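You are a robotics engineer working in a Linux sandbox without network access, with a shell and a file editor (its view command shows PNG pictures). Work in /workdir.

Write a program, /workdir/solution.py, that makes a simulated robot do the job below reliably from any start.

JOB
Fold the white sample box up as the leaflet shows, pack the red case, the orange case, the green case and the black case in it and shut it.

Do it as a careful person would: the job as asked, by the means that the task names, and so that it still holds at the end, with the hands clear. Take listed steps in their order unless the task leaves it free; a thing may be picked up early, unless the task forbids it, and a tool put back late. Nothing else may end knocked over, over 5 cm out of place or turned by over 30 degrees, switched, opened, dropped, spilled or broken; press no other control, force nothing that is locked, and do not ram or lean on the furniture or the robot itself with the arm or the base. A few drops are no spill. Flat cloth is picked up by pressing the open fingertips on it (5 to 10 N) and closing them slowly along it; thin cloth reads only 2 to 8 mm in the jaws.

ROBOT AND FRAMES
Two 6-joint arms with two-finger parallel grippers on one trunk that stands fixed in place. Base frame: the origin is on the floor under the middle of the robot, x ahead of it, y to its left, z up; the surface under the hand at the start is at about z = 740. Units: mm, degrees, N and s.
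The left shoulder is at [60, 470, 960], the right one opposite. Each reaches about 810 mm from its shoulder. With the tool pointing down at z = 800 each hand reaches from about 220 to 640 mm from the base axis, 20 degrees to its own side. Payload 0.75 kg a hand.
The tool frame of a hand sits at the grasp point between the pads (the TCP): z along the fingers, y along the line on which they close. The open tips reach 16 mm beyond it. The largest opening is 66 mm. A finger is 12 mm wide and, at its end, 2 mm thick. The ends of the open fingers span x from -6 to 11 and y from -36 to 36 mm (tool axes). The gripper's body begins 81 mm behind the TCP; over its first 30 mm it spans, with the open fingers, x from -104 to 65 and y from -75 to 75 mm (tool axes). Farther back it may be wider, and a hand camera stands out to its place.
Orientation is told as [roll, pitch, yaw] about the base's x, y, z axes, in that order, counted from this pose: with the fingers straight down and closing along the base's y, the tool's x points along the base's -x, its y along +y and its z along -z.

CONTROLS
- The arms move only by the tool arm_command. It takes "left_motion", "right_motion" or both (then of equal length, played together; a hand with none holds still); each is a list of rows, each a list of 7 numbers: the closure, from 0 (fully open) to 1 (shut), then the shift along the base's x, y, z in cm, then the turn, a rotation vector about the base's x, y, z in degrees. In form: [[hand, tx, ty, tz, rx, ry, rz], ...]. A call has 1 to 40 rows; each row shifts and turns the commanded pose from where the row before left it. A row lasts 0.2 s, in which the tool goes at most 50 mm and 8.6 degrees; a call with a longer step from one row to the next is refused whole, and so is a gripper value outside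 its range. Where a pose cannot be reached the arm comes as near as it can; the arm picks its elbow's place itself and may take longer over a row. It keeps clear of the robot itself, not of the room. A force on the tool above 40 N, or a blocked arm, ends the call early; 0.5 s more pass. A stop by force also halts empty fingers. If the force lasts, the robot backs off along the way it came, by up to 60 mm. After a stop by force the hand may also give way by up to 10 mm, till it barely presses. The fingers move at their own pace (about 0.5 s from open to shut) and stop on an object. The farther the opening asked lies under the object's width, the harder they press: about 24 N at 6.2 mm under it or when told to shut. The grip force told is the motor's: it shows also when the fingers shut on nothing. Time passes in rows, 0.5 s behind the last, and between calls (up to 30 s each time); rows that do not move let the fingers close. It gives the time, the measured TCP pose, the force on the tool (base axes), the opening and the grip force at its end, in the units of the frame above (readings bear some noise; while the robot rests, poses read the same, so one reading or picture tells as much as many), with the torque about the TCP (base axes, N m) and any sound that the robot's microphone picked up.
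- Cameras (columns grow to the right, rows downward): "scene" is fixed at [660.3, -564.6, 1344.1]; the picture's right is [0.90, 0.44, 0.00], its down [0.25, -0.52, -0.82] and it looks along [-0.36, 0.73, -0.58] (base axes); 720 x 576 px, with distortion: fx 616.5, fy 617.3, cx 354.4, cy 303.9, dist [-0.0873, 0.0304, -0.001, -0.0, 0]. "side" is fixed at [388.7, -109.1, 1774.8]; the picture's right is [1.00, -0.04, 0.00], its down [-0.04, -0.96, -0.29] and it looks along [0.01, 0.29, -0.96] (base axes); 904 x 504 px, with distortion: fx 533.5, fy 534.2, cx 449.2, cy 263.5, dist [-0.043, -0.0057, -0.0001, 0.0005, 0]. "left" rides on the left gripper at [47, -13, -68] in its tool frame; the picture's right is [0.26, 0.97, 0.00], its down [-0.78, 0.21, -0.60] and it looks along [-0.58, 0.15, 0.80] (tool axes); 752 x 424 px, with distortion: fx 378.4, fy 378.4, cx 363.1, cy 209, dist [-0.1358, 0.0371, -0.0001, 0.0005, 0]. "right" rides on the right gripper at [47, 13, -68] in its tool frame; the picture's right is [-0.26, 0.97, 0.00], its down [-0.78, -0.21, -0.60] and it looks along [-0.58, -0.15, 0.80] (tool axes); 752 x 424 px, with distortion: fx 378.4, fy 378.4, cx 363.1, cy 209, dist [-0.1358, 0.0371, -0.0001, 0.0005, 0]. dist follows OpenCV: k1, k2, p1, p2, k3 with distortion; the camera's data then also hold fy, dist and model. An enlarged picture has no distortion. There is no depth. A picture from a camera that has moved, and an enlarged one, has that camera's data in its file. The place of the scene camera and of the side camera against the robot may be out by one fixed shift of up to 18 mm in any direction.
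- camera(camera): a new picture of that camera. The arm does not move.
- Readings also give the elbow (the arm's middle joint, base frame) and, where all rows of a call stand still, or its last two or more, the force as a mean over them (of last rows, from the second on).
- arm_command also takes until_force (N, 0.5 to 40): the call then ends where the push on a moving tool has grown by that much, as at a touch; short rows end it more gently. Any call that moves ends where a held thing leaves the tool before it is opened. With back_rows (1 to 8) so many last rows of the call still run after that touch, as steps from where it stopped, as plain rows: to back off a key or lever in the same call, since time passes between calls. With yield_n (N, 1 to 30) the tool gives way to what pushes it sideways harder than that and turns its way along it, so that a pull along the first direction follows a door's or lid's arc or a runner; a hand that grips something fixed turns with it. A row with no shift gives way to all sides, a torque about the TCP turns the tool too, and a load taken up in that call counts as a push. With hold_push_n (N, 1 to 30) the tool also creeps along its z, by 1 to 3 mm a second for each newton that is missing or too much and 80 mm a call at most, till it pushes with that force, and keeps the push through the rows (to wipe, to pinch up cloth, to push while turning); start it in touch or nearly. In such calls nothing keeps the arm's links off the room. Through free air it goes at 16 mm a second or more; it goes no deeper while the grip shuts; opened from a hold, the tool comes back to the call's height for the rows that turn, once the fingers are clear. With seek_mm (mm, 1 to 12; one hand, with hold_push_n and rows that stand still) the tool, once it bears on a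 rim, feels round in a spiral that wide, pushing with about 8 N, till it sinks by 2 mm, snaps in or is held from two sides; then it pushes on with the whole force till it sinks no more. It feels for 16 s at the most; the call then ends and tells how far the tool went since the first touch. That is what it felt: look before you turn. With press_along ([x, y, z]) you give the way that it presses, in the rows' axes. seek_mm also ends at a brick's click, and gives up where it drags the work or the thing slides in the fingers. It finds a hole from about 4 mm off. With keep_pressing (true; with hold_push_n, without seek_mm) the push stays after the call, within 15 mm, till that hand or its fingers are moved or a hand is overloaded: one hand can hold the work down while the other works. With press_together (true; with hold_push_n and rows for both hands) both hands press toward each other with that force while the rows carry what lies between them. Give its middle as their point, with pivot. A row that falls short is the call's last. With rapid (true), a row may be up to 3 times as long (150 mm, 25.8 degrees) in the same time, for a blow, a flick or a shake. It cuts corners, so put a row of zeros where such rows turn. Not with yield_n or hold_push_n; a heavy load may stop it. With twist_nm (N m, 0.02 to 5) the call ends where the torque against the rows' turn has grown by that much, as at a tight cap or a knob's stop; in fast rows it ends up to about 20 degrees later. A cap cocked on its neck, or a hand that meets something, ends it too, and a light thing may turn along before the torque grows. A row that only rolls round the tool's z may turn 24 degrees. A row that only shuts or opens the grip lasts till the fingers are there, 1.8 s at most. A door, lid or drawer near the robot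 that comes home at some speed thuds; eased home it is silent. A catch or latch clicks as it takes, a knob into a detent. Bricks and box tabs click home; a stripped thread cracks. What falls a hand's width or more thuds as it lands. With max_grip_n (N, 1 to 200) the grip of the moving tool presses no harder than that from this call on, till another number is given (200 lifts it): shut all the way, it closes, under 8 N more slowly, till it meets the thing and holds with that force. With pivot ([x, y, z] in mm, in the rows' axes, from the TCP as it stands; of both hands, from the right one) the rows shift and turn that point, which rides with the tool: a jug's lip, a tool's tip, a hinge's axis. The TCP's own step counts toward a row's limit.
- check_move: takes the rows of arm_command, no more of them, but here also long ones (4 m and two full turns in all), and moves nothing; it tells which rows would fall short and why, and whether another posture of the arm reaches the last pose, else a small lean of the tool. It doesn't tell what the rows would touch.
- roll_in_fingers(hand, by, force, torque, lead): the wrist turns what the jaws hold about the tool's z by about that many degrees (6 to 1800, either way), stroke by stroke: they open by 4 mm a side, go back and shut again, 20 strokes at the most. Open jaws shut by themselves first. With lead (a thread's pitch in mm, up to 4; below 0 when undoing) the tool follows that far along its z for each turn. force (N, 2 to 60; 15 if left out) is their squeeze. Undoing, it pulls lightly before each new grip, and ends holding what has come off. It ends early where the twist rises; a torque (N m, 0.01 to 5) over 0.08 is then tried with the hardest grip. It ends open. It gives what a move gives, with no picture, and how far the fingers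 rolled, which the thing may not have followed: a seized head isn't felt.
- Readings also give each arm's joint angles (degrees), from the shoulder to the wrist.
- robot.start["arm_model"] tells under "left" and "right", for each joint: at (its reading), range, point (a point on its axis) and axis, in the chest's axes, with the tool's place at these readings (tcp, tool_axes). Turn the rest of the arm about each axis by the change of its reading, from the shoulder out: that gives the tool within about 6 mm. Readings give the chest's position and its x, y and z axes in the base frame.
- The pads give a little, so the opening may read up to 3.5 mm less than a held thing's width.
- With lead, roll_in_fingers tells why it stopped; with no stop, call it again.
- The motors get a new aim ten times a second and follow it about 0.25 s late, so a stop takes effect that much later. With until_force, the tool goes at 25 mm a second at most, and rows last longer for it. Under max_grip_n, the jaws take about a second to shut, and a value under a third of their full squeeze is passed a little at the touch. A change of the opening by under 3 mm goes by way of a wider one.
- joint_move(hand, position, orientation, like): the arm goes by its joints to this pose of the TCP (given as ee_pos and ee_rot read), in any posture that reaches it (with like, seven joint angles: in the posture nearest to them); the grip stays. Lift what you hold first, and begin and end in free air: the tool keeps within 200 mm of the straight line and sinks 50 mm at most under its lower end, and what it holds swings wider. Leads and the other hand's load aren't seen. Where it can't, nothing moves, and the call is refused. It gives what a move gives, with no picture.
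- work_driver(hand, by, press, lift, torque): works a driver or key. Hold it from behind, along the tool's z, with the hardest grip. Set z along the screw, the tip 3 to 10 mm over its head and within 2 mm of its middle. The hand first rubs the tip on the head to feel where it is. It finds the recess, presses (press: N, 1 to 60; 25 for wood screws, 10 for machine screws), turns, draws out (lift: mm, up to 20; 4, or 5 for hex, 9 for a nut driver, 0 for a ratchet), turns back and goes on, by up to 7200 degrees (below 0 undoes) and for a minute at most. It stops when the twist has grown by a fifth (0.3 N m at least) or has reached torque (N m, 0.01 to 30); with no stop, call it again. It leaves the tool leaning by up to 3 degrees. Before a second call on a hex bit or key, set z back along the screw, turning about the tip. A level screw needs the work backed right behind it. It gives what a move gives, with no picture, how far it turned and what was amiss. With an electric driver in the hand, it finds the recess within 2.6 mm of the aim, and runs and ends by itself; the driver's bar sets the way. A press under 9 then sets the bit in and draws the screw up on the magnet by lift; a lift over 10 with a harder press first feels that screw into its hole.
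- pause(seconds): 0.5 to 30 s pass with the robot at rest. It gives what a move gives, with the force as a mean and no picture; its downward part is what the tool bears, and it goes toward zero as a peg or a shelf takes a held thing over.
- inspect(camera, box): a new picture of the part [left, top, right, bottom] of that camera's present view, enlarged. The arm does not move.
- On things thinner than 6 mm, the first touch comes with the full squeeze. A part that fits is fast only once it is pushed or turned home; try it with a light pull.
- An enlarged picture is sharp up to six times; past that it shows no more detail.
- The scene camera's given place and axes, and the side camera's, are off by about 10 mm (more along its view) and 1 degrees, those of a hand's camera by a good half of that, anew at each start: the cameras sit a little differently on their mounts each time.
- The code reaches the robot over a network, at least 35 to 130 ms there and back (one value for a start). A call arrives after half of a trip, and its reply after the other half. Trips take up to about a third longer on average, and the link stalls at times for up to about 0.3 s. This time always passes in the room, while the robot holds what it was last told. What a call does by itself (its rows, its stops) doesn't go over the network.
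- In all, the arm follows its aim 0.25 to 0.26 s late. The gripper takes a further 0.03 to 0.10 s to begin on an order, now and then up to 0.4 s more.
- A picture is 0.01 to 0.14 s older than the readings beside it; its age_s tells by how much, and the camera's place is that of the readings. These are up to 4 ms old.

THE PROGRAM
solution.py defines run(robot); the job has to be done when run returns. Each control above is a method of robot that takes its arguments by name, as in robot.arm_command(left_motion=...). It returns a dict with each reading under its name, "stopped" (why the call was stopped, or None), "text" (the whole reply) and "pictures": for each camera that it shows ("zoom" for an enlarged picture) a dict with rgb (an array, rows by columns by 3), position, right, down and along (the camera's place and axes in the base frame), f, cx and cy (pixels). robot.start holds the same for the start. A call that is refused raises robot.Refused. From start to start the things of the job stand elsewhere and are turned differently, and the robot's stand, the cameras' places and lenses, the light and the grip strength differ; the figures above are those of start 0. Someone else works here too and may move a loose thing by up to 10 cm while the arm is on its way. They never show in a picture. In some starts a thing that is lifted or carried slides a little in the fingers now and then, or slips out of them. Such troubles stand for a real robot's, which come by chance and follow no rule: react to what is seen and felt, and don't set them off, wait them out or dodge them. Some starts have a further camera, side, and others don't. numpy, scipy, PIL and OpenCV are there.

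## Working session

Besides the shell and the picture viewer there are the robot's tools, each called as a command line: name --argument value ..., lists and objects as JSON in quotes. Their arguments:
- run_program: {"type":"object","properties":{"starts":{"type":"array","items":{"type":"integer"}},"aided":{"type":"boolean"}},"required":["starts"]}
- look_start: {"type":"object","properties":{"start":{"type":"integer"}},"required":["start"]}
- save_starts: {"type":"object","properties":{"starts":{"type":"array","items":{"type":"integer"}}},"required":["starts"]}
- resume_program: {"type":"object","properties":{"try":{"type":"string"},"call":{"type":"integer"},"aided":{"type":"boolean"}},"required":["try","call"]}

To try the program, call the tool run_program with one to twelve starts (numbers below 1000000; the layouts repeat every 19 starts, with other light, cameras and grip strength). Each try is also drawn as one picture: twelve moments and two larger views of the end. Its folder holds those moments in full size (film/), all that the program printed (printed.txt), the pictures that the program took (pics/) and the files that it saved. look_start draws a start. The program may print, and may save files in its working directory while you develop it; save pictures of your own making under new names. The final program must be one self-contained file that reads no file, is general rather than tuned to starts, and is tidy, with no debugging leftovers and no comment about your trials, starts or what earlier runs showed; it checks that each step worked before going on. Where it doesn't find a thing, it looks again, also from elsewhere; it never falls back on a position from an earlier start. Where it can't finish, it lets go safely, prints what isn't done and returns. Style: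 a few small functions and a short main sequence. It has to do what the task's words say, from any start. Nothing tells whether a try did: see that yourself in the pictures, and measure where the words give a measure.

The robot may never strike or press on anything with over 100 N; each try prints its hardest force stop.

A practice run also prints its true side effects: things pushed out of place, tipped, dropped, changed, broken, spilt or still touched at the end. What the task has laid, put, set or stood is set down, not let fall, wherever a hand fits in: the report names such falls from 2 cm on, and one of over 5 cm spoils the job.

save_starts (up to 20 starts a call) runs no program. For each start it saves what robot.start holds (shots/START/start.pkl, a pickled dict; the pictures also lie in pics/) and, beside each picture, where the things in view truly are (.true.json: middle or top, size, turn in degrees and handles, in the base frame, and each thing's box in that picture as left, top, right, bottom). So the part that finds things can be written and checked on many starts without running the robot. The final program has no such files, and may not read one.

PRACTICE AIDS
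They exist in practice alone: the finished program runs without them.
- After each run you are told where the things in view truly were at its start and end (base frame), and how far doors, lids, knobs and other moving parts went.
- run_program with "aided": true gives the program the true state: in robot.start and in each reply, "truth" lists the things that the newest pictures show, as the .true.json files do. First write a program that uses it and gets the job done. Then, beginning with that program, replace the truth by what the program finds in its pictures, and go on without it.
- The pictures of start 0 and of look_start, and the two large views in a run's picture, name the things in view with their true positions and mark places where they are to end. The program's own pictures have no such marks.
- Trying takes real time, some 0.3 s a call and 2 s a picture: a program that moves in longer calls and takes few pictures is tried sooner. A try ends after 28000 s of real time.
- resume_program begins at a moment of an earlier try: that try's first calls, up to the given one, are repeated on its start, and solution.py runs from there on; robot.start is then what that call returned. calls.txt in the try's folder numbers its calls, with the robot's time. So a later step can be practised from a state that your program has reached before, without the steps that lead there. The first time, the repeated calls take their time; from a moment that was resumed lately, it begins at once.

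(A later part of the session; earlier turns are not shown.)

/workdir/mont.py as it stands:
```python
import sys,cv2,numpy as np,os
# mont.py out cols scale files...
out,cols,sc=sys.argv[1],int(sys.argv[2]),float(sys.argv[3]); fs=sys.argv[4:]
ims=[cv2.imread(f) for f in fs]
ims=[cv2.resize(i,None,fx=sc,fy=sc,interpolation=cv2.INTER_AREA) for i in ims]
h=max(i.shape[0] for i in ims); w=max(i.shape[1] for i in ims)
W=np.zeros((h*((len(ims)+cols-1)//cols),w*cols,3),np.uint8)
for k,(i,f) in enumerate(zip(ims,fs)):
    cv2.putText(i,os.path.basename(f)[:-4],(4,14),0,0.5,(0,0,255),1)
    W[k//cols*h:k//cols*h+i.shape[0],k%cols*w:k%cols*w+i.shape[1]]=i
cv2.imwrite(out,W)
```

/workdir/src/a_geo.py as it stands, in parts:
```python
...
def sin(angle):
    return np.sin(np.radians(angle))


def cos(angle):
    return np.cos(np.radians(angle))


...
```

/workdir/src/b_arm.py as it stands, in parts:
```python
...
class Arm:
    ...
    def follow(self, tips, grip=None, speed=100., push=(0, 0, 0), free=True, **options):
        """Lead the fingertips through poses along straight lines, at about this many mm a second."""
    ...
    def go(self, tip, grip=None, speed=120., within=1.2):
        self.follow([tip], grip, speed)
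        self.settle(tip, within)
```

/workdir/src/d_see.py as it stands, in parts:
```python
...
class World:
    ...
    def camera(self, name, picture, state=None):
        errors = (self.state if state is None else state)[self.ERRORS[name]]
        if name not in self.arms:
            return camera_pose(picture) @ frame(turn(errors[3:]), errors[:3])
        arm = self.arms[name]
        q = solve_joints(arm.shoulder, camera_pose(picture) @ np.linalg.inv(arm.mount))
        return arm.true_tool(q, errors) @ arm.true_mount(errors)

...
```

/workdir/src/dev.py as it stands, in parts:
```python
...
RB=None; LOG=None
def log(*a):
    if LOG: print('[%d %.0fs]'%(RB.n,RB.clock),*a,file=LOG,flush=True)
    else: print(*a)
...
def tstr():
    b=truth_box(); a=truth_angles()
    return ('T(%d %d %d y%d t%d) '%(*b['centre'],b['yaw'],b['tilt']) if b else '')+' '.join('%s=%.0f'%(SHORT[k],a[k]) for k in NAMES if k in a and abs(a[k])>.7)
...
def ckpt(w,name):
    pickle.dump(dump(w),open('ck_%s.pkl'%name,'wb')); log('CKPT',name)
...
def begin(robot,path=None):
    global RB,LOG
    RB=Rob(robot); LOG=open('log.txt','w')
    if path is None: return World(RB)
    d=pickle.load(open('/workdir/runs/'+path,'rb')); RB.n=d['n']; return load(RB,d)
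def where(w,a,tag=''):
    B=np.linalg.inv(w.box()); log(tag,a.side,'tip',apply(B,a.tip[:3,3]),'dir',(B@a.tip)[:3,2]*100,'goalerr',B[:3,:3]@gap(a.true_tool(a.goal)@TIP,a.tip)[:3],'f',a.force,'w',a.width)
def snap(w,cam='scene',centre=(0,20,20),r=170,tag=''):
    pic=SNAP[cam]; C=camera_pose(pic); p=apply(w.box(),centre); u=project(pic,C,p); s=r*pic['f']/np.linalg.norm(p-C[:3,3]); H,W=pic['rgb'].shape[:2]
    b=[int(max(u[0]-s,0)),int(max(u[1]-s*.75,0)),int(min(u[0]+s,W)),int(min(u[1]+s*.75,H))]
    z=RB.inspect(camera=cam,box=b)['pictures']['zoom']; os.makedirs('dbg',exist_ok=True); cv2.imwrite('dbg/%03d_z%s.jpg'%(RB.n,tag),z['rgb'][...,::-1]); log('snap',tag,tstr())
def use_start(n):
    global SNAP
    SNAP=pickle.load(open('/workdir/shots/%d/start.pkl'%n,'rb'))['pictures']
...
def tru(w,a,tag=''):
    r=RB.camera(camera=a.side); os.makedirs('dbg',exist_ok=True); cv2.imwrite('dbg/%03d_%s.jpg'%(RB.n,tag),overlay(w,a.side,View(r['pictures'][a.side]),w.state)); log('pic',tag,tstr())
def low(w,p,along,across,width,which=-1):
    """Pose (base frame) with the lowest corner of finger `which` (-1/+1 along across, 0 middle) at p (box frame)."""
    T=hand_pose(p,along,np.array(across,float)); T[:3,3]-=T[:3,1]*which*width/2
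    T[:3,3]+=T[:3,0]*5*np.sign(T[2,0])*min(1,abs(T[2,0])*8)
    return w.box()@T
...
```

```bash
cd /workdir && cat src/c_box.py src/d_see.py src/dev.py exp.py build.sh last.sh dm.sh
```

```text
# ---------------------------------------------------------------- the box: panels of the flat blank, in mm
# The box frame sits in the middle of the bottom: x across, y toward the lid, z up.
HALF = 1.5                                  # half the card's thickness
TABLE = 740.


def mirror(points):
    return [(-x, y) for x, y in points][::-1]


def both(points):
    return points + mirror(points)


SIDE = [(86.5, -66), (129.3, -66), (129.3, 66), (86.5, 66)]
FRONT_EAR = [(90, -65.7), (90, -120.9), (117.3, -120.9), (127.1, -101.5), (127.1, -65.7)]
BACK_EAR = [(127.1, 65.7), (127.1, 97), (117.3, 116.6), (90, 116.6), (90, 65.7)]
WING = [(81.8, 119.3), (88.5, 120.6), (95.5, 125.3), (102, 132), (110, 144.5), (116.4, 157.2), (116.4, 220.3),
        (81.8, 233.8)]
PANELS = {  # name: parent, point on the crease, axis of the crease, outline
    'bottom': (None, (0, 0), (0, 0), both([(86.5, -69), (86.5, 69)])),
    'side+': ('bottom', (86.5, 0), (0, -1), SIDE),
    'side-': ('bottom', (-86.5, 0), (0, 1), mirror(SIDE)),
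    'front ear+': ('side+', (108, -65.7), (-1, 0), FRONT_EAR),
    'front ear-': ('side-', (-108, -65.7), (-1, 0), mirror(FRONT_EAR)),
    'back ear+': ('side+', (108, 65.7), (1, 0), BACK_EAR),
    'back ear-': ('side-', (-108, 65.7), (1, 0), mirror(BACK_EAR)),
    'front': ('bottom', (0, -69), (-1, 0), both([(87.7, -112.5), (87.7, -69)])),
    'rim': ('front', (0, -112.1), (-1, 0), both([(83, -118.8), (83.3, -112.1)])),
    'inner': ('rim', (0, -118.8), (-1, 0), both([(80.4, -159.2), (83, -118.8)])),
    'back': ('bottom', (0, 69), (1, 0), both([(86, 69), (86, 112.3)])),
    'lid': ('back', (0, 112.1), (1, 0), both([(82, 112.1), (82, 240)])),
    'wing+': ('lid', (81.8, 176), (0, -1), WING),
    'wing-': ('lid', (-81.8, 176), (0, 1), mirror(WING)),
    'flap': ('lid', (0, 239.8), (1, 0), both([(77, 239.8), (64.7, 275.3)])),
}
NAMES = list(PANELS)
CUT_EDGES = {
    'side+': SIDE, 'front ear+': FRONT_EAR, 'back ear+': BACK_EAR, 'wing+': WING,
    'front': [(87.7, -112.5), (87.7, -74)],
    'inner': [(0, -159.2), (30, -159.2), (32, -162.3), (63, -162.3), (65, -159.2), (80.4, -159.2), (83, -119)],
    'back': [(86, 69), (86, 112.3)],
    'flap': [(77, 240.5), (64.7, 275.3), (0, 275.3)],
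    'bottom': [(29, -64.7), (29, -59.4), (66, -59.4), (66, -64.7), (29, -64.7)],
}


def points_along(line, spacing):
    """Evenly spaced points on a polyline, each with the line's direction."""
    out = []
    for a, b in zip(np.array(line[:-1], float), np.array(line[1:], float)):
        count = int(round((np.linalg.norm(b - a) - 1.5) / spacing))
        out += [np.r_[a + (b - a) * (k + .5) / count, unit(b - a)] for k in range(count)]
    return out


def ancestry(name):
    return [] if name == 'bottom' else ancestry(PANELS[name][0]) + [name]


EDGES = np.array([np.r_[NAMES.index(panel), point] for name, line in CUT_EDGES.items()
                  for panel, cut in ((name, line), (name.replace('+', '-'), mirror(line)))
                  for point in points_along(cut, 3.)])
CARRIED_BY = np.array([[crease in ancestry(name) for crease in NAMES[1:]] for name in NAMES])


def crease(name):
    """Point on a panel's crease and the crease's axis, in the flat blank."""
    return np.r_[PANELS[name][1], 0.], np.r_[PANELS[name][2], 0.]


def panel_frames(pose, angles):
    frames = [pose]
    for name, angle in zip(NAMES[1:], angles):
        point, axis = crease(name)
        frames.append(frames[NAMES.index(PANELS[name][0])] @ about(point, axis * angle))
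    return np.array(frames)


def hidden(frames, eye, points, owners):
    """Which points some other panel hides from the eye."""
    out = np.zeros(len(points), bool)
    for k, name in enumerate(NAMES):
        back = np.linalg.inv(frames[k])
        e, p, outline = apply(back, eye), apply(back, points), np.array(PANELS[name][3])
        face = np.sign(e[2]) * HALF
        share = (e[2] - face) / (e[2] - p[:, 2] + 1e-9)
        offset = (e[:2] + share[:, None] * (p[:, :2] - e[:2]))[:, None] - outline
        side = unit(np.roll(outline, -1, 0) - outline)
        inside = (offset[..., 1] * side[:, 0] - offset[..., 0] * side[:, 1]).min(1) > -1
        out |= inside & (share > 0) & ((p[:, 2] - face) * np.sign(e[2]) < -.7) & (owners != k)
    return out


def box_edges(frames, camera):
    """Visible points on the cut edges: panel, place, direction along the edge, direction off the card."""
    k, eye = EDGES[:, 0].astype(int), camera[:3, 3]
    face = HALF * np.sign(np.einsum('ij,ij->i', eye - frames[:, :3, 3], frames[:, :3, 2]))[k]
    points = np.einsum('nij,nj->ni', frames[k, :3, :3], np.c_[EDGES[:, 1:3], face]) + frames[k, :3, 3]
    along = np.einsum('nij,nj->ni', frames[k, :3, :2], EDGES[:, 3:5])
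    outward = np.cross(along, frames[k, :3, 2])
    seen = ~hidden(frames, eye, points, k) & ((points - eye) @ camera[:3, 2] > 20)
    return k[seen], points[seen], along[seen], outward[seen]


def finger_edges(width):
    """Points on the fingers' outlines in the tool frame: place, direction along, direction into the finger."""
    near, far = np.array([7.7, .6, 16.5]), np.array([-2.3, 0, 16.5])
    lines = [([far, near - .6 * Y], 1., -Z + .3 * Y), ([near, near + [7.6, 18.8, -40]], 2., -X - Y),
             ([far, far + [-14.8, 4, -40]], 2., X + Y)]
    out = np.array([np.r_[p, inward] for line, spacing, inward in lines for p in points_along(line, spacing)])
    out[:, 1] += width / 2
    out = np.r_[out, out * np.tile([1, -1, 1], 3)]
    return out[:, :3], out[:, 3:6], out[:, 6:]


# ---------------------------------------------------------------- seeing
def camera_pose(picture):
    return frame(np.array([picture['right'], picture['down'], picture['along']]).T, picture['position'])


def project(picture, camera, points):
    p = (np.asarray(points) - camera[:3, 3]) @ camera[:3, :3]
    depth = np.maximum(p[..., 2], 1e-3)
    x, y = p[..., 0] / depth, p[..., 1] / depth
    k1, k2, p1, p2, k3 = picture.get('dist', np.zeros(5))
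    r = np.minimum(x * x + y * y, 3)
    scale = 1 + r * (k1 + r * (k2 + r * k3))
    u = x * scale + 2 * p1 * x * y + p2 * (r + 2 * x * x)
    v = y * scale + 2 * p2 * x * y + p1 * (r + 2 * y * y)
    return np.stack([picture['f'] * u + picture['cx'], picture.get('fy', picture['f']) * v + picture['cy']], -1)


def sample(image, pixels):
    pixels = np.clip(pixels, -9, 9999).astype('f4')
    return cv2.remap(image, pixels[..., 0], pixels[..., 1], cv2.INTER_LINEAR, borderMode=cv2.BORDER_REPLICATE)


def disc(size):
    return cv2.getStructuringElement(cv2.MORPH_ELLIPSE, (size, size))


class View:
    """A picture prepared for finding the card's edges."""

    def __init__(self, picture):
        self.picture = picture
        rgb = picture['rgb'].astype('f4')
        blue = cv2.GaussianBlur(rgb[..., 2], (0, 0), .8)
        top = np.percentile(blue, 97)
        self.white = blue / top
        self.bright = cv2.GaussianBlur(rgb.max(2), (0, 0), .8) / top
        dark = cv2.morphologyEx((self.bright < .36).astype('u1'), cv2.MORPH_OPEN, disc(13))
        self.robot = cv2.dilate(dark, disc(9))

    def normals(self, camera, points, along, outward):
        """Pixels of edge points, the edges' normals there, and pixels moved along them per mm in x, y, z."""
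        pixels = project(self.picture, camera, points)
        slopes = np.stack([project(self.picture, camera, points + e * .1) - pixels for e in np.eye(3)], 2) * 10
        tangent = unit(np.einsum('nij,nj->ni', slopes, along))
        normal = np.c_[tangent[:, 1], -tangent[:, 0]]
        normal *= np.sign(np.einsum('ni,nij,nj->n', normal, slopes, outward))[:, None]
        return pixels, normal, np.einsum('ni,nij->nj', normal, slopes)

    def inside(self, pixels):
        return ((pixels > 3) & (pixels < np.array(self.white.shape[::-1]) - 4)).all(-1)

    def steps(self, pixels, normal, reach, fingers=False):
        """Distance along each normal to the likeliest step from light to dark, and whether there is one."""
        span = np.arange(-np.ceil(reach.max()) - 2, np.ceil(reach.max()) + 2.1, .5)
        line = pixels[:, None] + normal[:, None] * span[:, None]
        value = sample(np.minimum(self.bright, .6) if fingers else self.white, line)
        drop, span, rows = value[:, :-4] - value[:, 4:], span[2:-2], np.arange(len(pixels))
        drop = drop * (self.inside(line) & (fingers | (sample(self.robot, line) == 0)))[:, 2:-2]
        nearness = np.where(abs(span) <= reach[:, None], 1 - .5 * (span / reach[:, None]) ** 2, 0)
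        best = np.clip(np.argmax((np.minimum(drop, .22) + .05 * drop) * nearness, 1), 2, len(span) - 3)
        for _ in range(3):
            uphill = np.sign(drop[rows, best + 1] - drop[rows, best - 1]).astype(int)
            best = np.clip(best + uphill * (drop[rows, best + uphill] > drop[rows, best]), 2, len(span) - 3)
        a, b, c = (drop[rows, best + k] for k in (-1, 0, 1))
        offset = span[best] + .25 * np.clip((a - c) / (a - 2 * b + c - 1e-9), -2, 2)
        return offset, (b > .07) & (a > 0) & (c > 0) & (abs(offset) < reach + 1)


class World:
    """Joint estimate of the box's pose, its crease angles and the errors of arms and cameras."""
    POSE, ANGLES = slice(0, 6), slice(6, 20)
    ERRORS = {'left': slice(20, 37), 'right': slice(37, 54), 'scene': slice(54, 60), 'side': slice(60, 66)}

    def __init__(self, robot):
        self.robot = robot
        self.state = np.zeros(66)
        fixed = [12, 12, 20, 1, 1, 1]
        self.cov = np.diag(np.r_[np.zeros(20), ARM_SIGMA, ARM_SIGMA, fixed, fixed] ** 2)
        self.arms = {side: Arm(robot, side, self.state[self.ERRORS[side]]) for side in ('left', 'right')}

    def box(self, state=None):
        s = self.state if state is None else state
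        return frame(turn([s[3], s[4], 0]) @ turn(Z * s[5]), s[:3])

    def frames(self, state=None):
        s = self.state if state is None else state
        return panel_frames(self.box(s), s[self.ANGLES])

    def angle(self, name):
        return self.state[5 + NAMES.index(name)]

    def expect(self, name, angle, sigma):
        k = 5 + NAMES.index(name)
        self.state[k], self.cov[k], self.cov[:, k] = angle, 0, 0
        self.cov[k, k] = sigma ** 2

    def loosen(self, shift, spin):
        """Allow for the box having slid on the table."""
        self.cov[[0, 1, 5], [0, 1, 5]] += np.array([shift, shift, spin]) ** 2

    def place(self, x, y, yaw, shift, spin):
        self.state[self.POSE] = x, y, TABLE + HALF, 0, 0, yaw
        self.cov[self.POSE], self.cov[:, self.POSE] = 0, 0
        self.loosen(shift, spin)

    def camera(self, name, picture, state=None):
        errors = (self.state if state is None else state)[self.ERRORS[name]]
        if name not in self.arms:
            return camera_pose(picture) @ frame(turn(errors[3:]), errors[:3])
        arm = self.arms[name]
        q = solve_joints(arm.shoulder, camera_pose(picture) @ np.linalg.inv(arm.mount))
        return arm.true_tool(q, errors) @ arm.true_mount(errors)

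    def pose_slopes(self, pose_of, state, part):
        """A pose, and how it shifts and turns with each number of one part of the state."""
        pose, slopes = pose_of(state), np.zeros((6, len(state)))
        for k in range(len(state))[part]:
            slopes[:, k] = gap(pose, pose_of(state + .05 * (np.arange(len(state)) == k))) / .05
        return pose, slopes

    @staticmethod
    def rigid_rows(slope, points, centre):
        return np.c_[slope, np.radians(np.cross(points - centre, slope))]

    def card_rows(self, name, view, state):
        """Pixels and normals of the visible card edges, and how they move with the state."""
        camera, slopes = self.pose_slopes(lambda s: self.camera(name, view.picture, s), state, self.ERRORS[name])
        frames = self.frames(state)
        owners, points, along, outward = box_edges(frames, camera)
        pixels, normal, slope = view.normals(camera, points, along, outward)
        rows = -self.rigid_rows(slope, points, camera[:3, 3]) @ slopes
        rows[:, self.POSE] = self.rigid_rows(slope, points, state[:3])
        for k, panel in enumerate(NAMES[1:]):
            point, axis = crease(panel)
            moment = self.rigid_rows(slope, points, apply(frames[k + 1], point))[:, 3:]
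            rows[:, 6 + k] = moment @ frames[k + 1][:3, :3] @ axis * CARRIED_BY[owners, k]
        keep = view.inside(pixels) & (sample(view.robot, pixels[None])[0] == 0) if len(pixels) else []
        return pixels[keep], normal[keep], rows[keep], owners[keep]

    def finger_rows(self, name, view, state):
        arm, part = self.arms[name], self.ERRORS[name]
        mount, slopes = self.pose_slopes(lambda s: arm.true_mount(s[part]), state, part)
        points, along, inward = finger_edges(arm.width)
        pixels, normal, slope = view.normals(mount, points, along, inward)
        rows, keep = -self.rigid_rows(slope, points, mount[:3, 3]) @ slopes, view.inside(pixels)
        return pixels[keep], normal[keep], rows[keep], np.zeros(keep.sum(), int)

    def fit(self, name, view, state, fingers=False, widest=45.):
        """Pull the estimate onto the edges in a picture; gives state, covariance, and hits per edge point."""
        cov = self.cov
        for limit in [r for r in (45, 45, 30, 30, 20, 20, 14, 10, 10, 7, 5, 4, 3, 3) if r <= widest]:
            pixels, normal, rows, owners = (self.finger_rows if fingers else self.card_rows)(name, view, state)
            if len(pixels) < 12:
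                return self.state, self.cov, np.zeros(0, bool), np.zeros(0, int)
            spread = np.sqrt(np.einsum('ij,ij->i', rows @ self.cov, rows))
            reach = np.minimum(3 + 2.5 * spread, limit)
            offset, found = view.steps(pixels, normal, reach, fingers)
            target, miss = offset + rows @ (state - self.state), offset * .5
            for _ in range(4):
                weight = found / (1 + (miss / (reach / 4)) ** 2) / (1 + reach / 3) ** 2
                cov = np.linalg.solve(np.eye(len(state)) + self.cov @ (rows.T * weight) @ rows, self.cov)
                change = cov @ rows.T @ (weight * target)
                miss = target - rows @ change
            state = self.state + change
        return state, (cov + cov.T) / 2, found & (abs(miss) < 1.3), owners

    def look(self, name, fingers=False):
        """Take a picture and update the estimate; gives the share of the edges that lie where they should."""
        reply = self.robot.camera(camera=name)
        view = View(reply['pictures'][name])
        if name in self.arms:
            k = np.arange(66)[self.ERRORS[name]][:11]
            self.cov[k, k] += np.r_[.03, .03, .03, .08, .08, .08, 0, 0, .3, .3, .3] ** 2
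        for part in (True, False)[not fingers:]:
            state, cov, hits, owners = self.fit(name, view, self.state.copy(), part)
            share = hits.sum() / max(len(hits), 30)
            if share > .45:
                self.state[:], self.cov = state, cov
            DEBUG(self, name, view, state, share, len(hits), part)
        return share


# ---- development harness
import pickle, sys, time, os, traceback
np.set_printoptions(precision=1, suppress=True, linewidth=220)
TRUE={'right side':'side+','left side':'side-','right front ear':'front ear+','left front ear':'front ear-','right back ear':'back ear+','left back ear':'back ear-','front wall':'front','wall top':'rim','inner wall':'inner','back wall':'back','lid':'lid','right lid wing':'wing+','left lid wing':'wing-','lid flap':'flap'}
SHORT=dict(zip(NAMES,'B s+ s- fe+ fe- be+ be- F rim in bk lid w+ w- flap'.split()))
class Rob:
    def __init__(s,r): s.r=r; s.n=0; s.start=r.start; s.Refused=r.Refused; s.last=r.start; s.truth=r.start.get('truth'); s.clock=0; s.trace=[]
    def __getattr__(s,k):
        def f(**kw):
            s.n+=1; r=getattr(s.r,k)(**kw); s.last=r; s.clock=r.get('clock',s.clock)
            if r.get('pictures'): s.truth=r.get('truth')
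            if k=='arm_command':
                extra=r['text'].split('chest axes')[-1].split('\n',1)[1:] 
                if extra and extra[0].strip(): log('   !!',extra[0].strip()[:300])
            return r
        return f
RB=None; LOG=None
def log(*a):
    if LOG: print('[%d %.0fs]'%(RB.n,RB.clock),*a,file=LOG,flush=True)
    else: print(*a)
def truth_angles():
    return {TRUE[t['name'][17:]]:t['now'] for t in RB.truth or [] if t['name'][17:] in TRUE}
def truth_box():
    for t in RB.truth or []:
        if t['name']=='white sample box': return t
def tstr():
    b=truth_box(); a=truth_angles()
    return ('T(%d %d %d y%d t%d) '%(*b['centre'],b['yaw'],b['tilt']) if b else '')+' '.join('%s=%.0f'%(SHORT[k],a[k]) for k in NAMES if k in a and abs(a[k])>.7)
def overlay(w,name,view,state):
    im=view.picture['rgb'][...,::-1].copy(); C=w.camera(name,view.picture,state)
    P=[(project(view.picture,C,box_edges(w.frames(state),C)[1]),(0,0,255))]
    if name in w.arms: P.append((project(view.picture,w.arms[name].true_mount(state[w.ERRORS[name]]),finger_edges(w.arms[name].width)[0]),(0,255,0)))
    for U,c in P:
        for u in U:
            if abs(u).max()<3000: cv2.circle(im,(int(u[0]*8),int(u[1]*8)),8,c,-1,cv2.LINE_AA,3)
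    return im
def DEBUG(w,name,view,state,share,n,fingers):
    if RB is None: return
    if fingers: log('fingers',name,'%.2f/%d'%(share,n),state[w.ERRORS[name]][11:]); return
    log('look',name,'%.2f/%d'%(share,n),state[[0,1,5]],' '.join('%s=%.0f'%(SHORT[k],a) for k,a in zip(NAMES[1:],state[6:20]) if abs(a)>.7),'|',tstr())
    os.makedirs('dbg',exist_ok=True); cv2.imwrite('dbg/%03d_%s.jpg'%(RB.n,name),overlay(w,name,view,state))
def dump(w):
    return dict(n=RB.n,state=w.state.copy(),cov=w.cov.copy(),arms={k:{a:b for a,b in v.__dict__.items() if a not in('robot','errors')} for k,v in w.arms.items()},extra={a:b for a,b in w.__dict__.items() if a not in ('robot','state','cov','arms')})
def ckpt(w,name):
    pickle.dump(dump(w),open('ck_%s.pkl'%name,'wb')); log('CKPT',name)
def load(robot,d):
    w=World.__new__(World); w.robot=robot; w.state=d['state'].copy(); w.cov=d['cov'].copy(); w.arms={}; w.__dict__.update(d['extra'])
    for k,v in d['arms'].items():
        a=Arm.__new__(Arm); a.push=np.zeros(3); a.__dict__.update(v); a.robot=robot; a.errors=w.state[w.ERRORS[k]]; w.arms[k]=a
    return w
def begin(robot,path=None):
    global RB,LOG
    RB=Rob(robot); LOG=open('log.txt','w')
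    if path is None: return World(RB)
    d=pickle.load(open('/workdir/runs/'+path,'rb')); RB.n=d['n']; return load(RB,d)
def where(w,a,tag=''):
    B=np.linalg.inv(w.box()); log(tag,a.side,'tip',apply(B,a.tip[:3,3]),'dir',(B@a.tip)[:3,2]*100,'goalerr',B[:3,:3]@gap(a.true_tool(a.goal)@TIP,a.tip)[:3],'f',a.force,'w',a.width)
def snap(w,cam='scene',centre=(0,20,20),r=170,tag=''):
    pic=SNAP[cam]; C=camera_pose(pic); p=apply(w.box(),centre); u=project(pic,C,p); s=r*pic['f']/np.linalg.norm(p-C[:3,3]); H,W=pic['rgb'].shape[:2]
    b=[int(max(u[0]-s,0)),int(max(u[1]-s*.75,0)),int(min(u[0]+s,W)),int(min(u[1]+s*.75,H))]
    z=RB.inspect(camera=cam,box=b)['pictures']['zoom']; os.makedirs('dbg',exist_ok=True); cv2.imwrite('dbg/%03d_z%s.jpg'%(RB.n,tag),z['rgb'][...,::-1]); log('snap',tag,tstr())
def use_start(n):
    global SNAP
    SNAP=pickle.load(open('/workdir/shots/%d/start.pkl'%n,'rb'))['pictures']
def run(robot):
    try: main(robot)
    except Exception: log(traceback.format_exc()[-1200:])
def pair(w,a,b,along):
    """Pose and width with the -y finger's lowest corner at a and the +y finger's at b (box frame)."""
    a,b=np.array(a,float),np.array(b,float); T=hand_pose((a+b)/2,along,b-a)
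    T[:3,3]+=T[:3,0]*5*np.sign(T[2,0])*min(1,abs(T[2,0])*8)
    return w.box()@T,np.linalg.norm(b-a)
def tru(w,a,tag=''):
    r=RB.camera(camera=a.side); os.makedirs('dbg',exist_ok=True); cv2.imwrite('dbg/%03d_%s.jpg'%(RB.n,tag),overlay(w,a.side,View(r['pictures'][a.side]),w.state)); log('pic',tag,tstr())
def low(w,p,along,across,width,which=-1):
    """Pose (base frame) with the lowest corner of finger `which` (-1/+1 along across, 0 middle) at p (box frame)."""
    T=hand_pose(p,along,np.array(across,float)); T[:3,3]-=T[:3,1]*which*width/2
    T[:3,3]+=T[:3,0]*5*np.sign(T[2,0])*min(1,abs(T[2,0])*8)
    return w.box()@T
def press(w,a,p,along,across,depth=10):
    a.swing(low(w,np.add(p,[0,0,50]),along,across,0),0); a.follow([low(w,np.add(p,[0,0,8]),along,across,0)]); T=low(w,p,along,across,0); a.follow([T,T],speed=25,push=[Z*0,-Z*depth]); where(w,a,'press')
def main(robot):
    w=begin(robot,'005_start13/ck_cal.pkl'); use_start(13); L,R=w.arms['left'],w.arms['right']
    R.errors[11:14]=6,5.2,-1.3
    a=R; al=(0,1,-1.1); g=0
    P=lambda y,z: low(w,(0,y,z),al,Y,g)
    a.swing(P(-172,40),g); w.look('right')
    press(w,L,(0,55,1.5),(0,-.7,-1),Y,12); w.loosen(4,2); w.look('right')
    ckpt(w,'p')
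    a.go(P(-170,8)); a.follow([P(-168,-1.5),P(-168,-1.5)],speed=30,push=[0*Z,-2*Z]); where(w,a)
    a.follow([P(-158,-1.5),P(-158,-1.5)],speed=30,push=[-2*Z,-Z+5*Y]); where(w,a); tru(w,a,'push')
    a.follow([P(-157,10),P(-150,25)],speed=30,push=[5*Y,4*Y]); where(w,a); tru(w,a,'lift')
    a.follow([P(-130,28)],speed=40,push=Y); where(w,a); tru(w,a,'lift2')
    a.follow([P(-105,25)],speed=40,push=Y); where(w,a); tru(w,a,'lift3'); 
    for y in (-90,-72,-55,-40):
        a.follow([P(y,25)],speed=40,push=Y); where(w,a); snap(w,centre=(0,-70,30),r=120,tag='in')
        a.follow([P(y-35,18)],speed=60,free=False); snap(w,centre=(0,-70,30),r=120,tag='off')
    RB.pause(seconds=10); snap(w,centre=(0,-70,30),r=120,tag='late'); where(w,L)
    ckpt(w,'a')
cat src/[a-k]_*.py src/dev.py ${1:-exp.py} > solution.py; python3 -c "import ast;ast.parse(open('solution.py').read())"
d=$(ls -dt runs/*/ | head -1); echo $d $(date +%T); cat $d/log.txt | cut -c1-${1:-220}
# dm.sh cols scale [glob...]: montage of the newest run's debug pictures
d=$(ls -dt runs/*/ | head -1); c=$1; s=$2; shift; shift; f=""; for g in "${@:-*}"; do f="$f $(ls $d/dbg/$g.jpg)"; done; python3 mont.py v/m.png $c $s $f
```

View /workdir/start0/pics/000_scene.png

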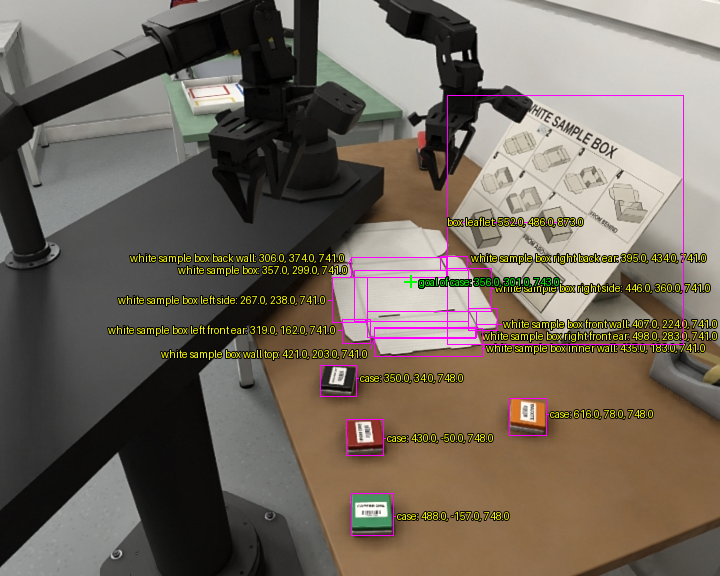

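```bash
cd /workdir && ls v pics runs | head -80; cat shots/13/pics/*scene*.true.json 2>/dev/null | head -c 3500
```

```text
pics:

runs:
002_start14
003_start13
004_start13
005_start13
006_start13
007_start13
008_start13
009_start13

v:
c00.png
c01.png
c02.png
c03.png
c04.png
c05.png
c06.png
c07.png
c08.png
c09.png
c10.png
c11.png
c12.png
c13.png
c14.png
c15.png
c16.png
c17.png
c18.png
c19.png
c20.png
c21.png
c22.png
c23.png
c24.png
c25.png
c26.png
c27.png
c28.png
c29.png
c30.png
c31.png
c32.png
c33.png
c34.png
c35.png
c36.png
c37.png
c38.png
c39.png
c40.png
c41.png
c42.png
c43.png
f_left.png
f_right.png
gleft0.png
gleft2.png
gright0.png
gright2.png
m.png
rect.png
scenes0.png
scenes1.png
scenes2.png
scenes3.png
{"time_s": 0.0, "things": [{"name": "white sample box", "centre": [433.0, 68.0, 741.0], "size": [173.0, 138.0, 3.0], "yaw": -3.0, "tilt": 0, "foot_top_z": [740.0, 743.0], "box": [303, 307, 455, 408]}, {"name": "case", "centre": [297.0, -229.0, 748.0], "size": [46.0, 46.0, 17.0], "yaw": 19.0, "tilt": 0, "foot_top_z": [740.0, 757.0], "box": [513, 259, 543, 284]}, {"name": "white sample box inside", "top": [433.0, 69.0, 743.0], "size": [146.0, 101.0], "yaw": -3.0}, {"name": "case", "centre": [434.0, -370.0, 748.0], "size": [46.0, 46.0, 17.0], "yaw": 130.0, "tilt": 0, "foot_top_z": [740.0, 757.0], "box": [463, 205, 494, 225]}, {"name": "case", "centre": [514.0, -237.0, 748.0], "size": [46.0, 46.0, 17.0], "yaw": 159.0, "tilt": 0, "foot_top_z": [740.0, 757.0], "box": [396, 223, 431, 249]}, {"name": "case", "centre": [422.0, -259.0, 748.0], "size": [46.0, 46.0, 17.0], "yaw": -27.0, "tilt": 0, "foot_top_z": [740.0, 757.0], "box": [447, 231, 483, 257]}, {"name": "white sample box left side", "centre": [325.0, 73.0, 741.0], "moves": "turns", "axis": [0.05, 1.0, 0.0], "pivot":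 [347.0, 72.0, 741.0], "now": 0.0, "shut_open": [90.0, 0.0], "box": [414, 347, 481, 420]}, {"name": "white sample box left front ear", "centre": [321.0, -20.0, 741.0], "handles": [[329.0, -41.0, 741.0]], "moves": "turns", "axis": [-1.0, 0.05, 0.0], "pivot": [321.0, 7.0, 741.0], "now": -0.0, "shut_open": [90.0, 0.0], "box": [456, 327, 489, 358]}, {"name": "white sample box left back ear", "centre": [330.0, 163.0, 741.0], "handles": [[339.0, 181.0, 741.0]], "moves": "turns", "axis": [1.0, -0.05, 0.0], "pivot": [328.0, 139.0, 741.0], "now": 0.0, "shut_open": [90.0, 0.0], "box": [398, 407, 442, 443]}, {"name": "white sample box front wall", "centre": [429.0, -23.0, 741.0], "moves": "turns", "axis": [-1.0, 0.05, 0.0], "pivot": [430.0, -1.0, 741.0], "now": -0.0, "shut_open": [90.0, 0.0], "box": [354, 292, 467, 347]}, {"name": "white sample box wall top", "centre": [428.0, -48.0, 741.0], "moves": "turns", "axis": [-1.0, 0.05, 0.0], "pivot": [428.0, -44.0, 741.0], "now": -0.0, "shut_open": [90.0, 0.0], "box": [369, 291, 466, 329]}, {"name": "white sample box inner wall", "centre": [426.0, -72.0, 741.0], "handles": [[426.0, -85.0, 741.0]], "moves": "turns", "axis": [-1.0, 0.05, 0.0], "pivot": [428.0, -51.0, 741.0], "now": 0.0, "shut_open": [90.0, 0.0], "box": [371, 279, 474, 327]}, {"name": "white sample box back wall", "centre": [438.0, 158.0, 741.0], "moves": "turns", "axis": [1.0, -0.05, 0.0], "pivot": [437.0, 137.0, 741.0], "now": -0.0, "shut_open": [90.0, 0.0], "box": [285, 360, 413, 430]}, {"name": "white sample box left lid wing", "centre": [344.0, 251.0, 741.0], "handles": [[334.0, 261.0, 741.0]], "moves": "turns", "axis": [0.05, 1.0, 0.0], "pivot": [360.0, 248.0, 741.0], "now": 0.0, "shut_open": [90.0, 0.0], "box": [344, 431, 402, 506]}, {"name": "white sample box lid",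 "centre": [442.0, 244.0, 741.0], "moves": "turns", "axis": [1.0, -0.05, 0.0], "pivot": [439.0, 180.0, 741.0], "now": -0.0, "shut_open": [90.0, 0.0], "box": [227, 379, 394, 505]}, {"name": "white sample box right side", "centre": [541.0, 63.0, 741.0], "moves": "turns", "axis": [-0.05, -1.0, 0.0], "pivot": [520.0, 64.0, 741.0], "now": 0.0, "shut_open": [90.0, 0.0], "box": [280, 299, 352, 359]}]}
```

```bash
cd /workdir && sed -n '/^def main/,$p' runs/008_start13/solution.py; cat runs/008_start13/log.txt | cut -c1-200 | head -30; ls runs/008_start13
```

```text
def main(robot):
    w=begin(robot,'005_start13/ck_cal.pkl'); use_start(13); L,R=w.arms['left'],w.arms['right']
    R.errors[11:14]=6,5.2,-1.3
    a=R; al=(0,1,-1.1); g=40
    P=lambda y,z: low(w,(0,y,z),al,Y,g)
    a.swing(P(-172,40),g); w.look('right')
    press(w,L,(0,20,1.5),(0,-.6,-1),Y)
    ckpt(w,'p')
    a.go(P(-172,8)); a.follow([P(-170,-4)],speed=30,free=False); where(w,a); tru(w,a,'down')
    a.follow([P(-152,-4)],speed=30,free=False); where(w,a); tru(w,a,'push')
    a.follow([P(-152,4),P(-148,14)],speed=30,free=False); where(w,a); tru(w,a,'lift')
    a.follow([P(-140,28)],speed=30,free=False); where(w,a); tru(w,a,'lift2'); snap(w,centre=(0,-110,20),r=120)
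    a.follow([P(-175,28)],speed=60,free=False); where(w,a); tru(w,a,'off')
    ckpt(w,'a')
[45 53s] look right 0.95/210 [434.7  65.3  -3.2]  | T(433 68 741 y-3 t0) 
[48 58s] press left tip [ 5.5 16.   2.7] dir [  1.2 -52.8 -84.9] goalerr [ 5.5 -4.  11.2] f [-10.3   9.8  13.7] w 0.0
[48 58s] CKPT p
[54 64s]  right tip [   2.5 -153.7   15.7] dir [  0.1  68.1 -73.2] goalerr [2.5 1.4 6.2] f [-15.5 -13.2  16.8] w 39.6
[55 64s] pic down T(437 64 741 y-2 t0) 
[56 65s]  right tip [  12.8 -144.8   16. ] dir [  2.   67.6 -73.7] goalerr [12.8 -7.7  6.5] f [-11.  -19.3  14.3] w 40.1
[57 65s] pic push T(439 67 741 y-2 t0) 
[58 67s]  right tip [   5.9 -144.    20. ] dir [ -0.3  65.7 -75.3] goalerr [  5.9 -10.8  -7.5] f [ -2.5 -10.7  -9.4] w 40.9
[59 67s] pic lift T(439 67 741 y-2 t0) F=1 rim=1
[60 68s]  right tip [   7.7 -138.9   35.2] dir [  0.7  66.1 -75. ] goalerr [  7.7 -13.7  -6.3] f [ -4.2 -15.3  -6. ] w 41.3
[61 68s] pic lift2 T(440 69 741 y-2 t0) F=2 rim=10 in=10
[62 68s] snap  T(440 69 741 y-2 t0) F=2 rim=10 in=10
[63 70s]  right tip [   0.4 -159.3   38.5] dir [ -0.6  67.6 -73.7] goalerr [ 0.4  0.9 -2.9] f [12.7  9.4 -8.9] w 40.2
[64 70s] pic off T(440 69 741 y-2 t0) 
[64 70s] CKPT a
calls.txt
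ck_a.pkl
ck_p.pkl
dbg
film
film.png
log.txt
pics
printed.txt
solution.py
```

```bash
cd /workdir && cat >> src/dev.py <<'EOF'
def ang(tag='',cam='side'):
    r=RB.camera(camera=cam); log('ang',tag,tstr())
EOF
cat > exp.py <<'EOF'
def main(robot):
    w=begin(robot,'009_start13/ck_p.pkl'); use_start(13); L,R=w.arms['left'],w.arms['right']
    a=R; al=(0,1,-1.1); g=40
    P=lambda y,z: low(w,(0,y,z),al,Y,a.grip)
    a.grip=g
    a.go(P(-170,8),g); a.follow([P(-168,-1.5),P(-168,-1.5)],speed=30,push=[0*Z,-3*Z]); where(w,a)
    a.follow([P(-157,-1.5),P(-157,-1.5)],speed=30,push=[-3*Z,-2*Z+6*Y]); where(w,a); tru(w,a,'push')
    a.follow([P(-157,10),P(-150,22)],speed=30,push=[6*Y,5*Y]); where(w,a); tru(w,a,'lift')
    a.follow([P(-135,22)],speed=40,push=Y); where(w,a); tru(w,a,'lift2')
    a.follow([P(-115,22)],speed=40,push=Y); where(w,a); tru(w,a,'lift3'); snap(w,centre=(0,-70,30),r=120,tag='in')
    ckpt(w,'a')
EOF
sh build.sh
```

```text
(no output)
```

resume_program --try "009_start13" --call 49 --aided true

```text
start 13: the program ran to its end; ended at 71 s after 15 calls; force stops 0; side effects: sample box is still touched; sample box inner is still touched; picture: runs/010_start13/film.png
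truly, at the start (base frame, mm): white sample box middle [433.0, 68.0, 741.0], turned -3.0 degrees; case middle [297.0, -229.0, 748.0], turned 19.0 degrees; white sample box inside top [433.0, 69.0, 743.0], turned -3.0 degrees; case middle [434.0, -370.0, 748.0], turned 130.0 degrees; case middle [514.0, -237.0, 748.0], turned 159.0 degrees; case middle [422.0, -259.0, 748.0], turned -27.0 degrees; white sample box left side middle [325.0, 73.0, 741.0], turned to 0.0 degrees (shut 90.0, open 0.0); white sample box left front ear middle [321.0, -20.0, 741.0], turned to -0.0 degrees (shut 90.0, open 0.0); white sample box left back ear middle [330.0, 163.0, 741.0], turned to 0.0 degrees (shut 90.0, open 0.0); white sample box front wall middle [429.0, -23.0, 741.0], turned to -0.0 degrees (shut 90.0, open 0.0); white sample box wall top middle [428.0, -48.0, 741.0], turned to -0.0 degrees (shut 90.0, open 0.0); white sample box inner wall middle [426.0, -72.0, 741.0], turned to 0.0 degrees (shut 90.0, open 0.0); white sample box back wall middle [438.0, 158.0, 741.0], turned to -0.0 degrees (shut 90.0, open 0.0); white sample box left lid wing middle [344.0, 251.0, 741.0], turned to 0.0 degrees (shut 90.0, open 0.0); white sample box lid middle [442.0, 244.0, 741.0], turned to -0.0 degrees (shut 90.0, open 0.0); white sample box right side middle [541.0, 63.0, 741.0], turned to 0.0 degrees (shut 90.0, open 0.0)
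truly, at the end (base frame, mm): white sample box middle [444.0, 91.0, 741.0], turned 1.0 degrees; case middle [297.0, -229.0, 748.0], turned 19.0 degrees; white sample box inside top [444.0, 93.0, 743.0], turned 1.0 degrees; case middle [434.0, -370.0, 748.0], turned 130.0 degrees; case middle [514.0, -237.0, 748.0], turned 159.0 degrees; case middle [422.0, -259.0, 748.0], turned -27.0 degrees; white sample box inner wall middle [445.0, -48.0, 747.0], turned to 7.1 degrees (shut 90.0, open 0.0); white sample box back wall middle [443.0, 182.0, 742.0], turned to 0.1 degrees (shut 90.0, open 0.0); white sample box wall top middle [445.0, -24.0, 742.0], turned to 6.9 degrees (shut 90.0, open 0.0); white sample box front wall middle [445.0, 1.0, 742.0], turned to 0.0 degrees (shut 90.0, open 0.0); white sample box right back ear middle [551.0, 183.0, 742.0], turned to 0.1 degrees (shut 90.0, open 0.0); white sample box right side middle [552.0, 92.0, 742.0], turned to 0.1 degrees (shut 90.0, open 0.0); white sample box left back ear middle [335.0, 180.0, 742.0], turned to 0.2 degrees (shut 90.0, open 0.0); white sample box left side middle [335.0, 90.0, 742.0], turned to 0.1 degrees (shut 90.0, open 0.0); white sample box right front ear middle [553.0, 0.0, 742.0], turned to 0.0 degrees (shut 90.0, open 0.0); white sample box lid middle [442.0, 268.0, 742.0], turned to -0.1 degrees (shut 90.0, open 0.0)
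truly, parts that move: white sample box left side turns from 90 (shut) to 0 (open) degrees: 0 at the start, 0 to 0.1 on the way, 0.1 at the end; white sample box left front ear turns from 90 (shut) to 0 (open) degrees: -0 at the start, -0 to -0 on the way, -0 at the end; white sample box left back ear turns from 90 (shut) to 0 (open) degrees: 0 at the start, 0 to 0.2 on the way, 0.2 at the end; white sample box front wall turns from 90 (shut) to 0 (open) degrees: -0 at the start, -0.1 to 1.8 on the way, 0 at the end; white sample box wall top turns from 90 (shut) to 0 (open) degrees: -0 at the start, -0 to 7.9 on the way, 6.9 at the end; white sample box inner wall turns from 90 (shut) to 0 (open) degrees: 0 at the start, 0 to 8.8 on the way, 7.1 at the end; white sample box back wall turns from 90 (shut) to 0 (open) degrees: -0 at the start, -0 to 0.2 on the way, 0.1 at the end; white sample box left lid wing turns from 90 (shut) to 0 (open) degrees: 0 at the start, 0 to 0 on the way, 0 at the end
```

```bash
cd /workdir && sh last.sh; bash dm.sh 3 0.55
```

```text
runs/010_start13/ 17:15:00
[55 65s]  right tip [   2.4 -153.4   15.4] dir [  0.3  67.3 -74. ] goalerr [ 2.4 -0.2  3.4] f [-14.1 -13.8  14.1] w 39.9
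[56 66s]  right tip [   5.6 -142.6   16. ] dir [  1.1  67.  -74.2] goalerr [ 5.6 -0.4  4. ] f [ -6.9 -16.7  11. ] w 40.7
[57 66s] pic push T(435 69 741 y-3 t0) 
[58 68s]  right tip [  -0.6 -140.2   29.1] dir [ -1.   66.2 -74.9] goalerr [-0.6 -5.  -6.3] f [ -5.3 -14.4  -8.4] w 40.9
[59 68s] pic lift T(435 69 741 y-3 t0) F=2 rim=6 in=6
[60 69s]  right tip [   7.7 -135.2   30.3] dir [  0.4  65.6 -75.5] goalerr [  7.7 -15.   -5.1] f [-14.6 -26.9   8.5] w 41.9
[61 69s] pic lift2 T(439 73 741 y-1 t0) rim=8 in=9
[62 71s]  right tip [  17.9 -120.5   28.1] dir [  2.2  65.3 -75.7] goalerr [ 17.9 -20.3  -7.4] f [-11.4 -30.5   8.8] w 41.7
[63 71s] pic lift3 T(444 89 741 y1 t0) rim=7 in=7
[64 71s] snap in T(444 91 741 y1 t0) rim=7 in=7
[64 71s] CKPT a
```

View /workdir/v/m.png

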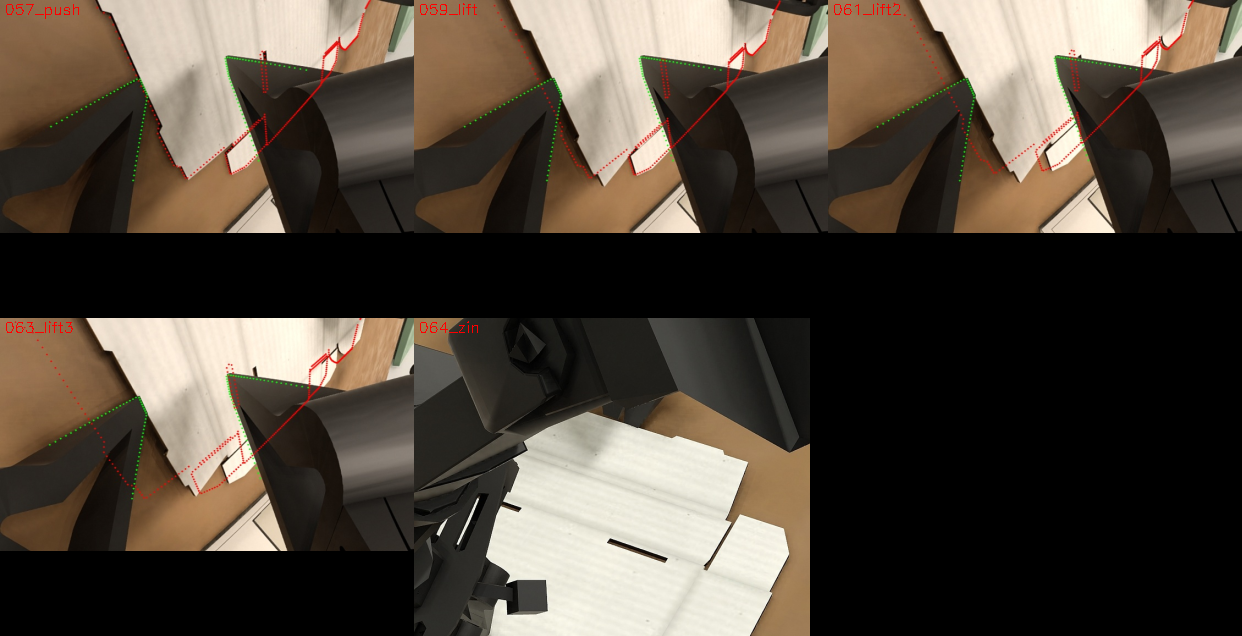

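```bash
cd /workdir && cat > exp.py <<'EOF'
def main(robot):
    w=begin(robot,'009_start13/ck_p.pkl'); use_start(13); L,R=w.arms['left'],w.arms['right']
    a=R; al=(0,1,-1.1); g=40
    P=lambda y,z: low(w,(0,y,z),al,Y,a.grip)
    a.grip=g
    a.go(P(-170,8),g); a.follow([P(-168,-1.5),P(-168,-1.5)],speed=30,push=[0*Z,-3*Z])
    a.follow([P(-157,-1.5),P(-157,-1.5)],speed=30,push=[-3*Z,-2*Z+4*Y]); where(w,a)
    arc=lambda f: P(-113-44*cos(f),44*sin(f)); pu=lambda f: 4*(Y*cos(f)-Z*sin(f))+3*(Y*sin(f)+Z*cos(f))
    for fs in ((10,20,30),(40,50),(60,70),(80,90)):
        a.follow([arc(f) for f in fs],speed=30,push=[pu(f) for f in fs]); where(w,a); tru(w,a,'lift')
    snap(w,centre=(0,-70,30),r=120,tag='in')
    a.follow([P(-170,44)],speed=60,free=False); tru(w,a,'off')
    RB.pause(seconds=10); tru(w,a,'off')
    ckpt(w,'a')
EOF
sh build.sh
```

```text
(no output)
```

resume_program --try "009_start13" --call 49 --aided true

```text
start 13: the program ran to its end; ended at 86 s after 20 calls; force stops 0; side effects: sample box is still touched; picture: runs/011_start13/film.png
truly, at the start (base frame, mm): white sample box middle [433.0, 68.0, 741.0], turned -3.0 degrees; case middle [297.0, -229.0, 748.0], turned 19.0 degrees; white sample box inside top [433.0, 69.0, 743.0], turned -3.0 degrees; case middle [434.0, -370.0, 748.0], turned 130.0 degrees; case middle [514.0, -237.0, 748.0], turned 159.0 degrees; case middle [422.0, -259.0, 748.0], turned -27.0 degrees; white sample box left side middle [325.0, 73.0, 741.0], turned to 0.0 degrees (shut 90.0, open 0.0); white sample box left front ear middle [321.0, -20.0, 741.0], turned to -0.0 degrees (shut 90.0, open 0.0); white sample box left back ear middle [330.0, 163.0, 741.0], turned to 0.0 degrees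 (shut 90.0, open 0.0); white sample box front wall middle [429.0, -23.0, 741.0], turned to -0.0 degrees (shut 90.0, open 0.0); white sample box wall top middle [428.0, -48.0, 741.0], turned to -0.0 degrees (shut 90.0, open 0.0); white sample box inner wall middle [426.0, -72.0, 741.0], turned to 0.0 degrees (shut 90.0, open 0.0); white sample box back wall middle [438.0, 158.0, 741.0], turned to -0.0 degrees (shut 90.0, open 0.0); white sample box left lid wing middle [344.0, 251.0, 741.0], turned to 0.0 degrees (shut 90.0, open 0.0); white sample box lid middle [442.0, 244.0, 741.0], turned to -0.0 degrees (shut 90.0, open 0.0); white sample box right side middle [541.0, 63.0, 741.0], turned to 0.0 degrees (shut 90.0, open 0.0)
truly, at the end (base frame, mm): white sample box middle [435.0, 69.0, 741.0], turned -3.0 degrees; case middle [297.0, -229.0, 748.0], turned 19.0 degrees; white sample box inside top [435.0, 71.0, 743.0], turned -3.0 degrees; case middle [434.0, -370.0, 748.0], turned 130.0 degrees; case middle [514.0, -237.0, 748.0], turned 159.0 degrees; case middle [422.0, -259.0, 748.0], turned -27.0 degrees; white sample box back wall middle [439.0, 160.0, 741.0], turned to 0.1 degrees (shut 90.0, open 0.0); white sample box inner wall middle [429.0, -67.0, 754.0], turned to 20.9 degrees (shut 90.0, open 0.0); white sample box wall top middle [430.0, -46.0, 742.0], turned to 10.4 degrees (shut 90.0, open 0.0); white sample box front wall middle [431.0, -21.0, 741.0], turned to -0.0 degrees (shut 90.0, open 0.0); white sample box right back ear middle [547.0, 155.0, 742.0], turned to 0.1 degrees (shut 90.0, open 0.0); white sample box lid middle [443.0, 246.0, 742.0], turned to -0.1 degrees (shut 90.0, open 0.0); white sample box left back ear middle [331.0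, 164.0, 742.0], turned to 0.1 degrees (shut 90.0, open 0.0); white sample box right side middle [543.0, 65.0, 742.0], turned to 0.1 degrees (shut 90.0, open 0.0); white sample box left side middle [327.0, 74.0, 742.0], turned to 0.1 degrees (shut 90.0, open 0.0); white sample box right front ear middle [539.0, -28.0, 742.0], turned to -0.0 degrees (shut 90.0, open 0.0)
truly, parts that move: white sample box left side turns from 90 (shut) to 0 (open) degrees: 0 at the start, 0 to 0.1 on the way, 0.1 at the end; white sample box left front ear turns from 90 (shut) to 0 (open) degrees: -0 at the start, -0 to -0 on the way, -0 at the end; white sample box left back ear turns from 90 (shut) to 0 (open) degrees: 0 at the start, 0 to 0.1 on the way, 0.1 at the end; white sample box front wall turns from 90 (shut) to 0 (open) degrees: -0 at the start, -0.1 to 2.2 on the way, -0 at the end; white sample box wall top turns from 90 (shut) to 0 (open) degrees: -0 at the start, -0 to 30.6 on the way, 10.4 at the end; white sample box inner wall turns from 90 (shut) to 0 (open) degrees: 0 at the start, 0 to 36.7 on the way, 20.9 at the end; white sample box back wall turns from 90 (shut) to 0 (open) degrees: -0 at the start, -0 to 0.1 on the way, 0.1 at the end; white sample box left lid wing turns from 90 (shut) to 0 (open) degrees: 0 at the start, 0 to 0 on the way, 0 at the end
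```

```bash
cd /workdir && sh last.sh; bash dm.sh 3 0.5
```

```text
runs/011_start13/ 17:17:16
[56 66s]  right tip [   4.6 -143.9   15.8] dir [  0.7  67.1 -74.2] goalerr [ 4.6 -1.7  3.9] f [ -9.2 -16.2  12.2] w 40.2
[57 68s]  right tip [   2.1 -140.3   31.6] dir [  0.3  66.9 -74.4] goalerr [ 2.1 -4.  -3.9] f [ -4.6 -14.8  -6.5] w 41.3
[58 68s] pic lift T(435 69 741 y-3 t0) F=2 rim=7 in=7
[59 69s]  right tip [   3.4 -130.2   47.9] dir [  0.4  67.5 -73.8] goalerr [ 3.4 -3.7  0.7] f [ -3.1 -13.4  -3.6] w 40.7
[60 69s] pic lift T(435 70 741 y-3 t0) F=1 rim=21 in=21
[61 71s]  right tip [   2.8 -113.9   58.5] dir [  0.6  67.6 -73.6] goalerr [ 2.8 -0.6  3.7] f [-11.3 -16.8  10.3] w 40.1
[62 71s] pic lift T(435 70 741 y-3 t0) rim=31 in=37
[63 73s]  right tip [ -6.7 -95.2  54.7] dir [ -1.6  66.8 -74.4] goalerr [-6.8  3.  -2.7] f [-12.2 -10.5   4.3] w 40.1
[64 73s] pic lift T(435 70 741 y-3 t0) rim=10 in=21
[65 73s] snap in T(435 70 741 y-3 t0) rim=10 in=21
[67 75s] pic off T(435 70 741 y-3 t0) rim=10 in=21
[69 86s] pic off T(435 69 741 y-3 t0) rim=10 in=21
[69 86s] CKPT a
```

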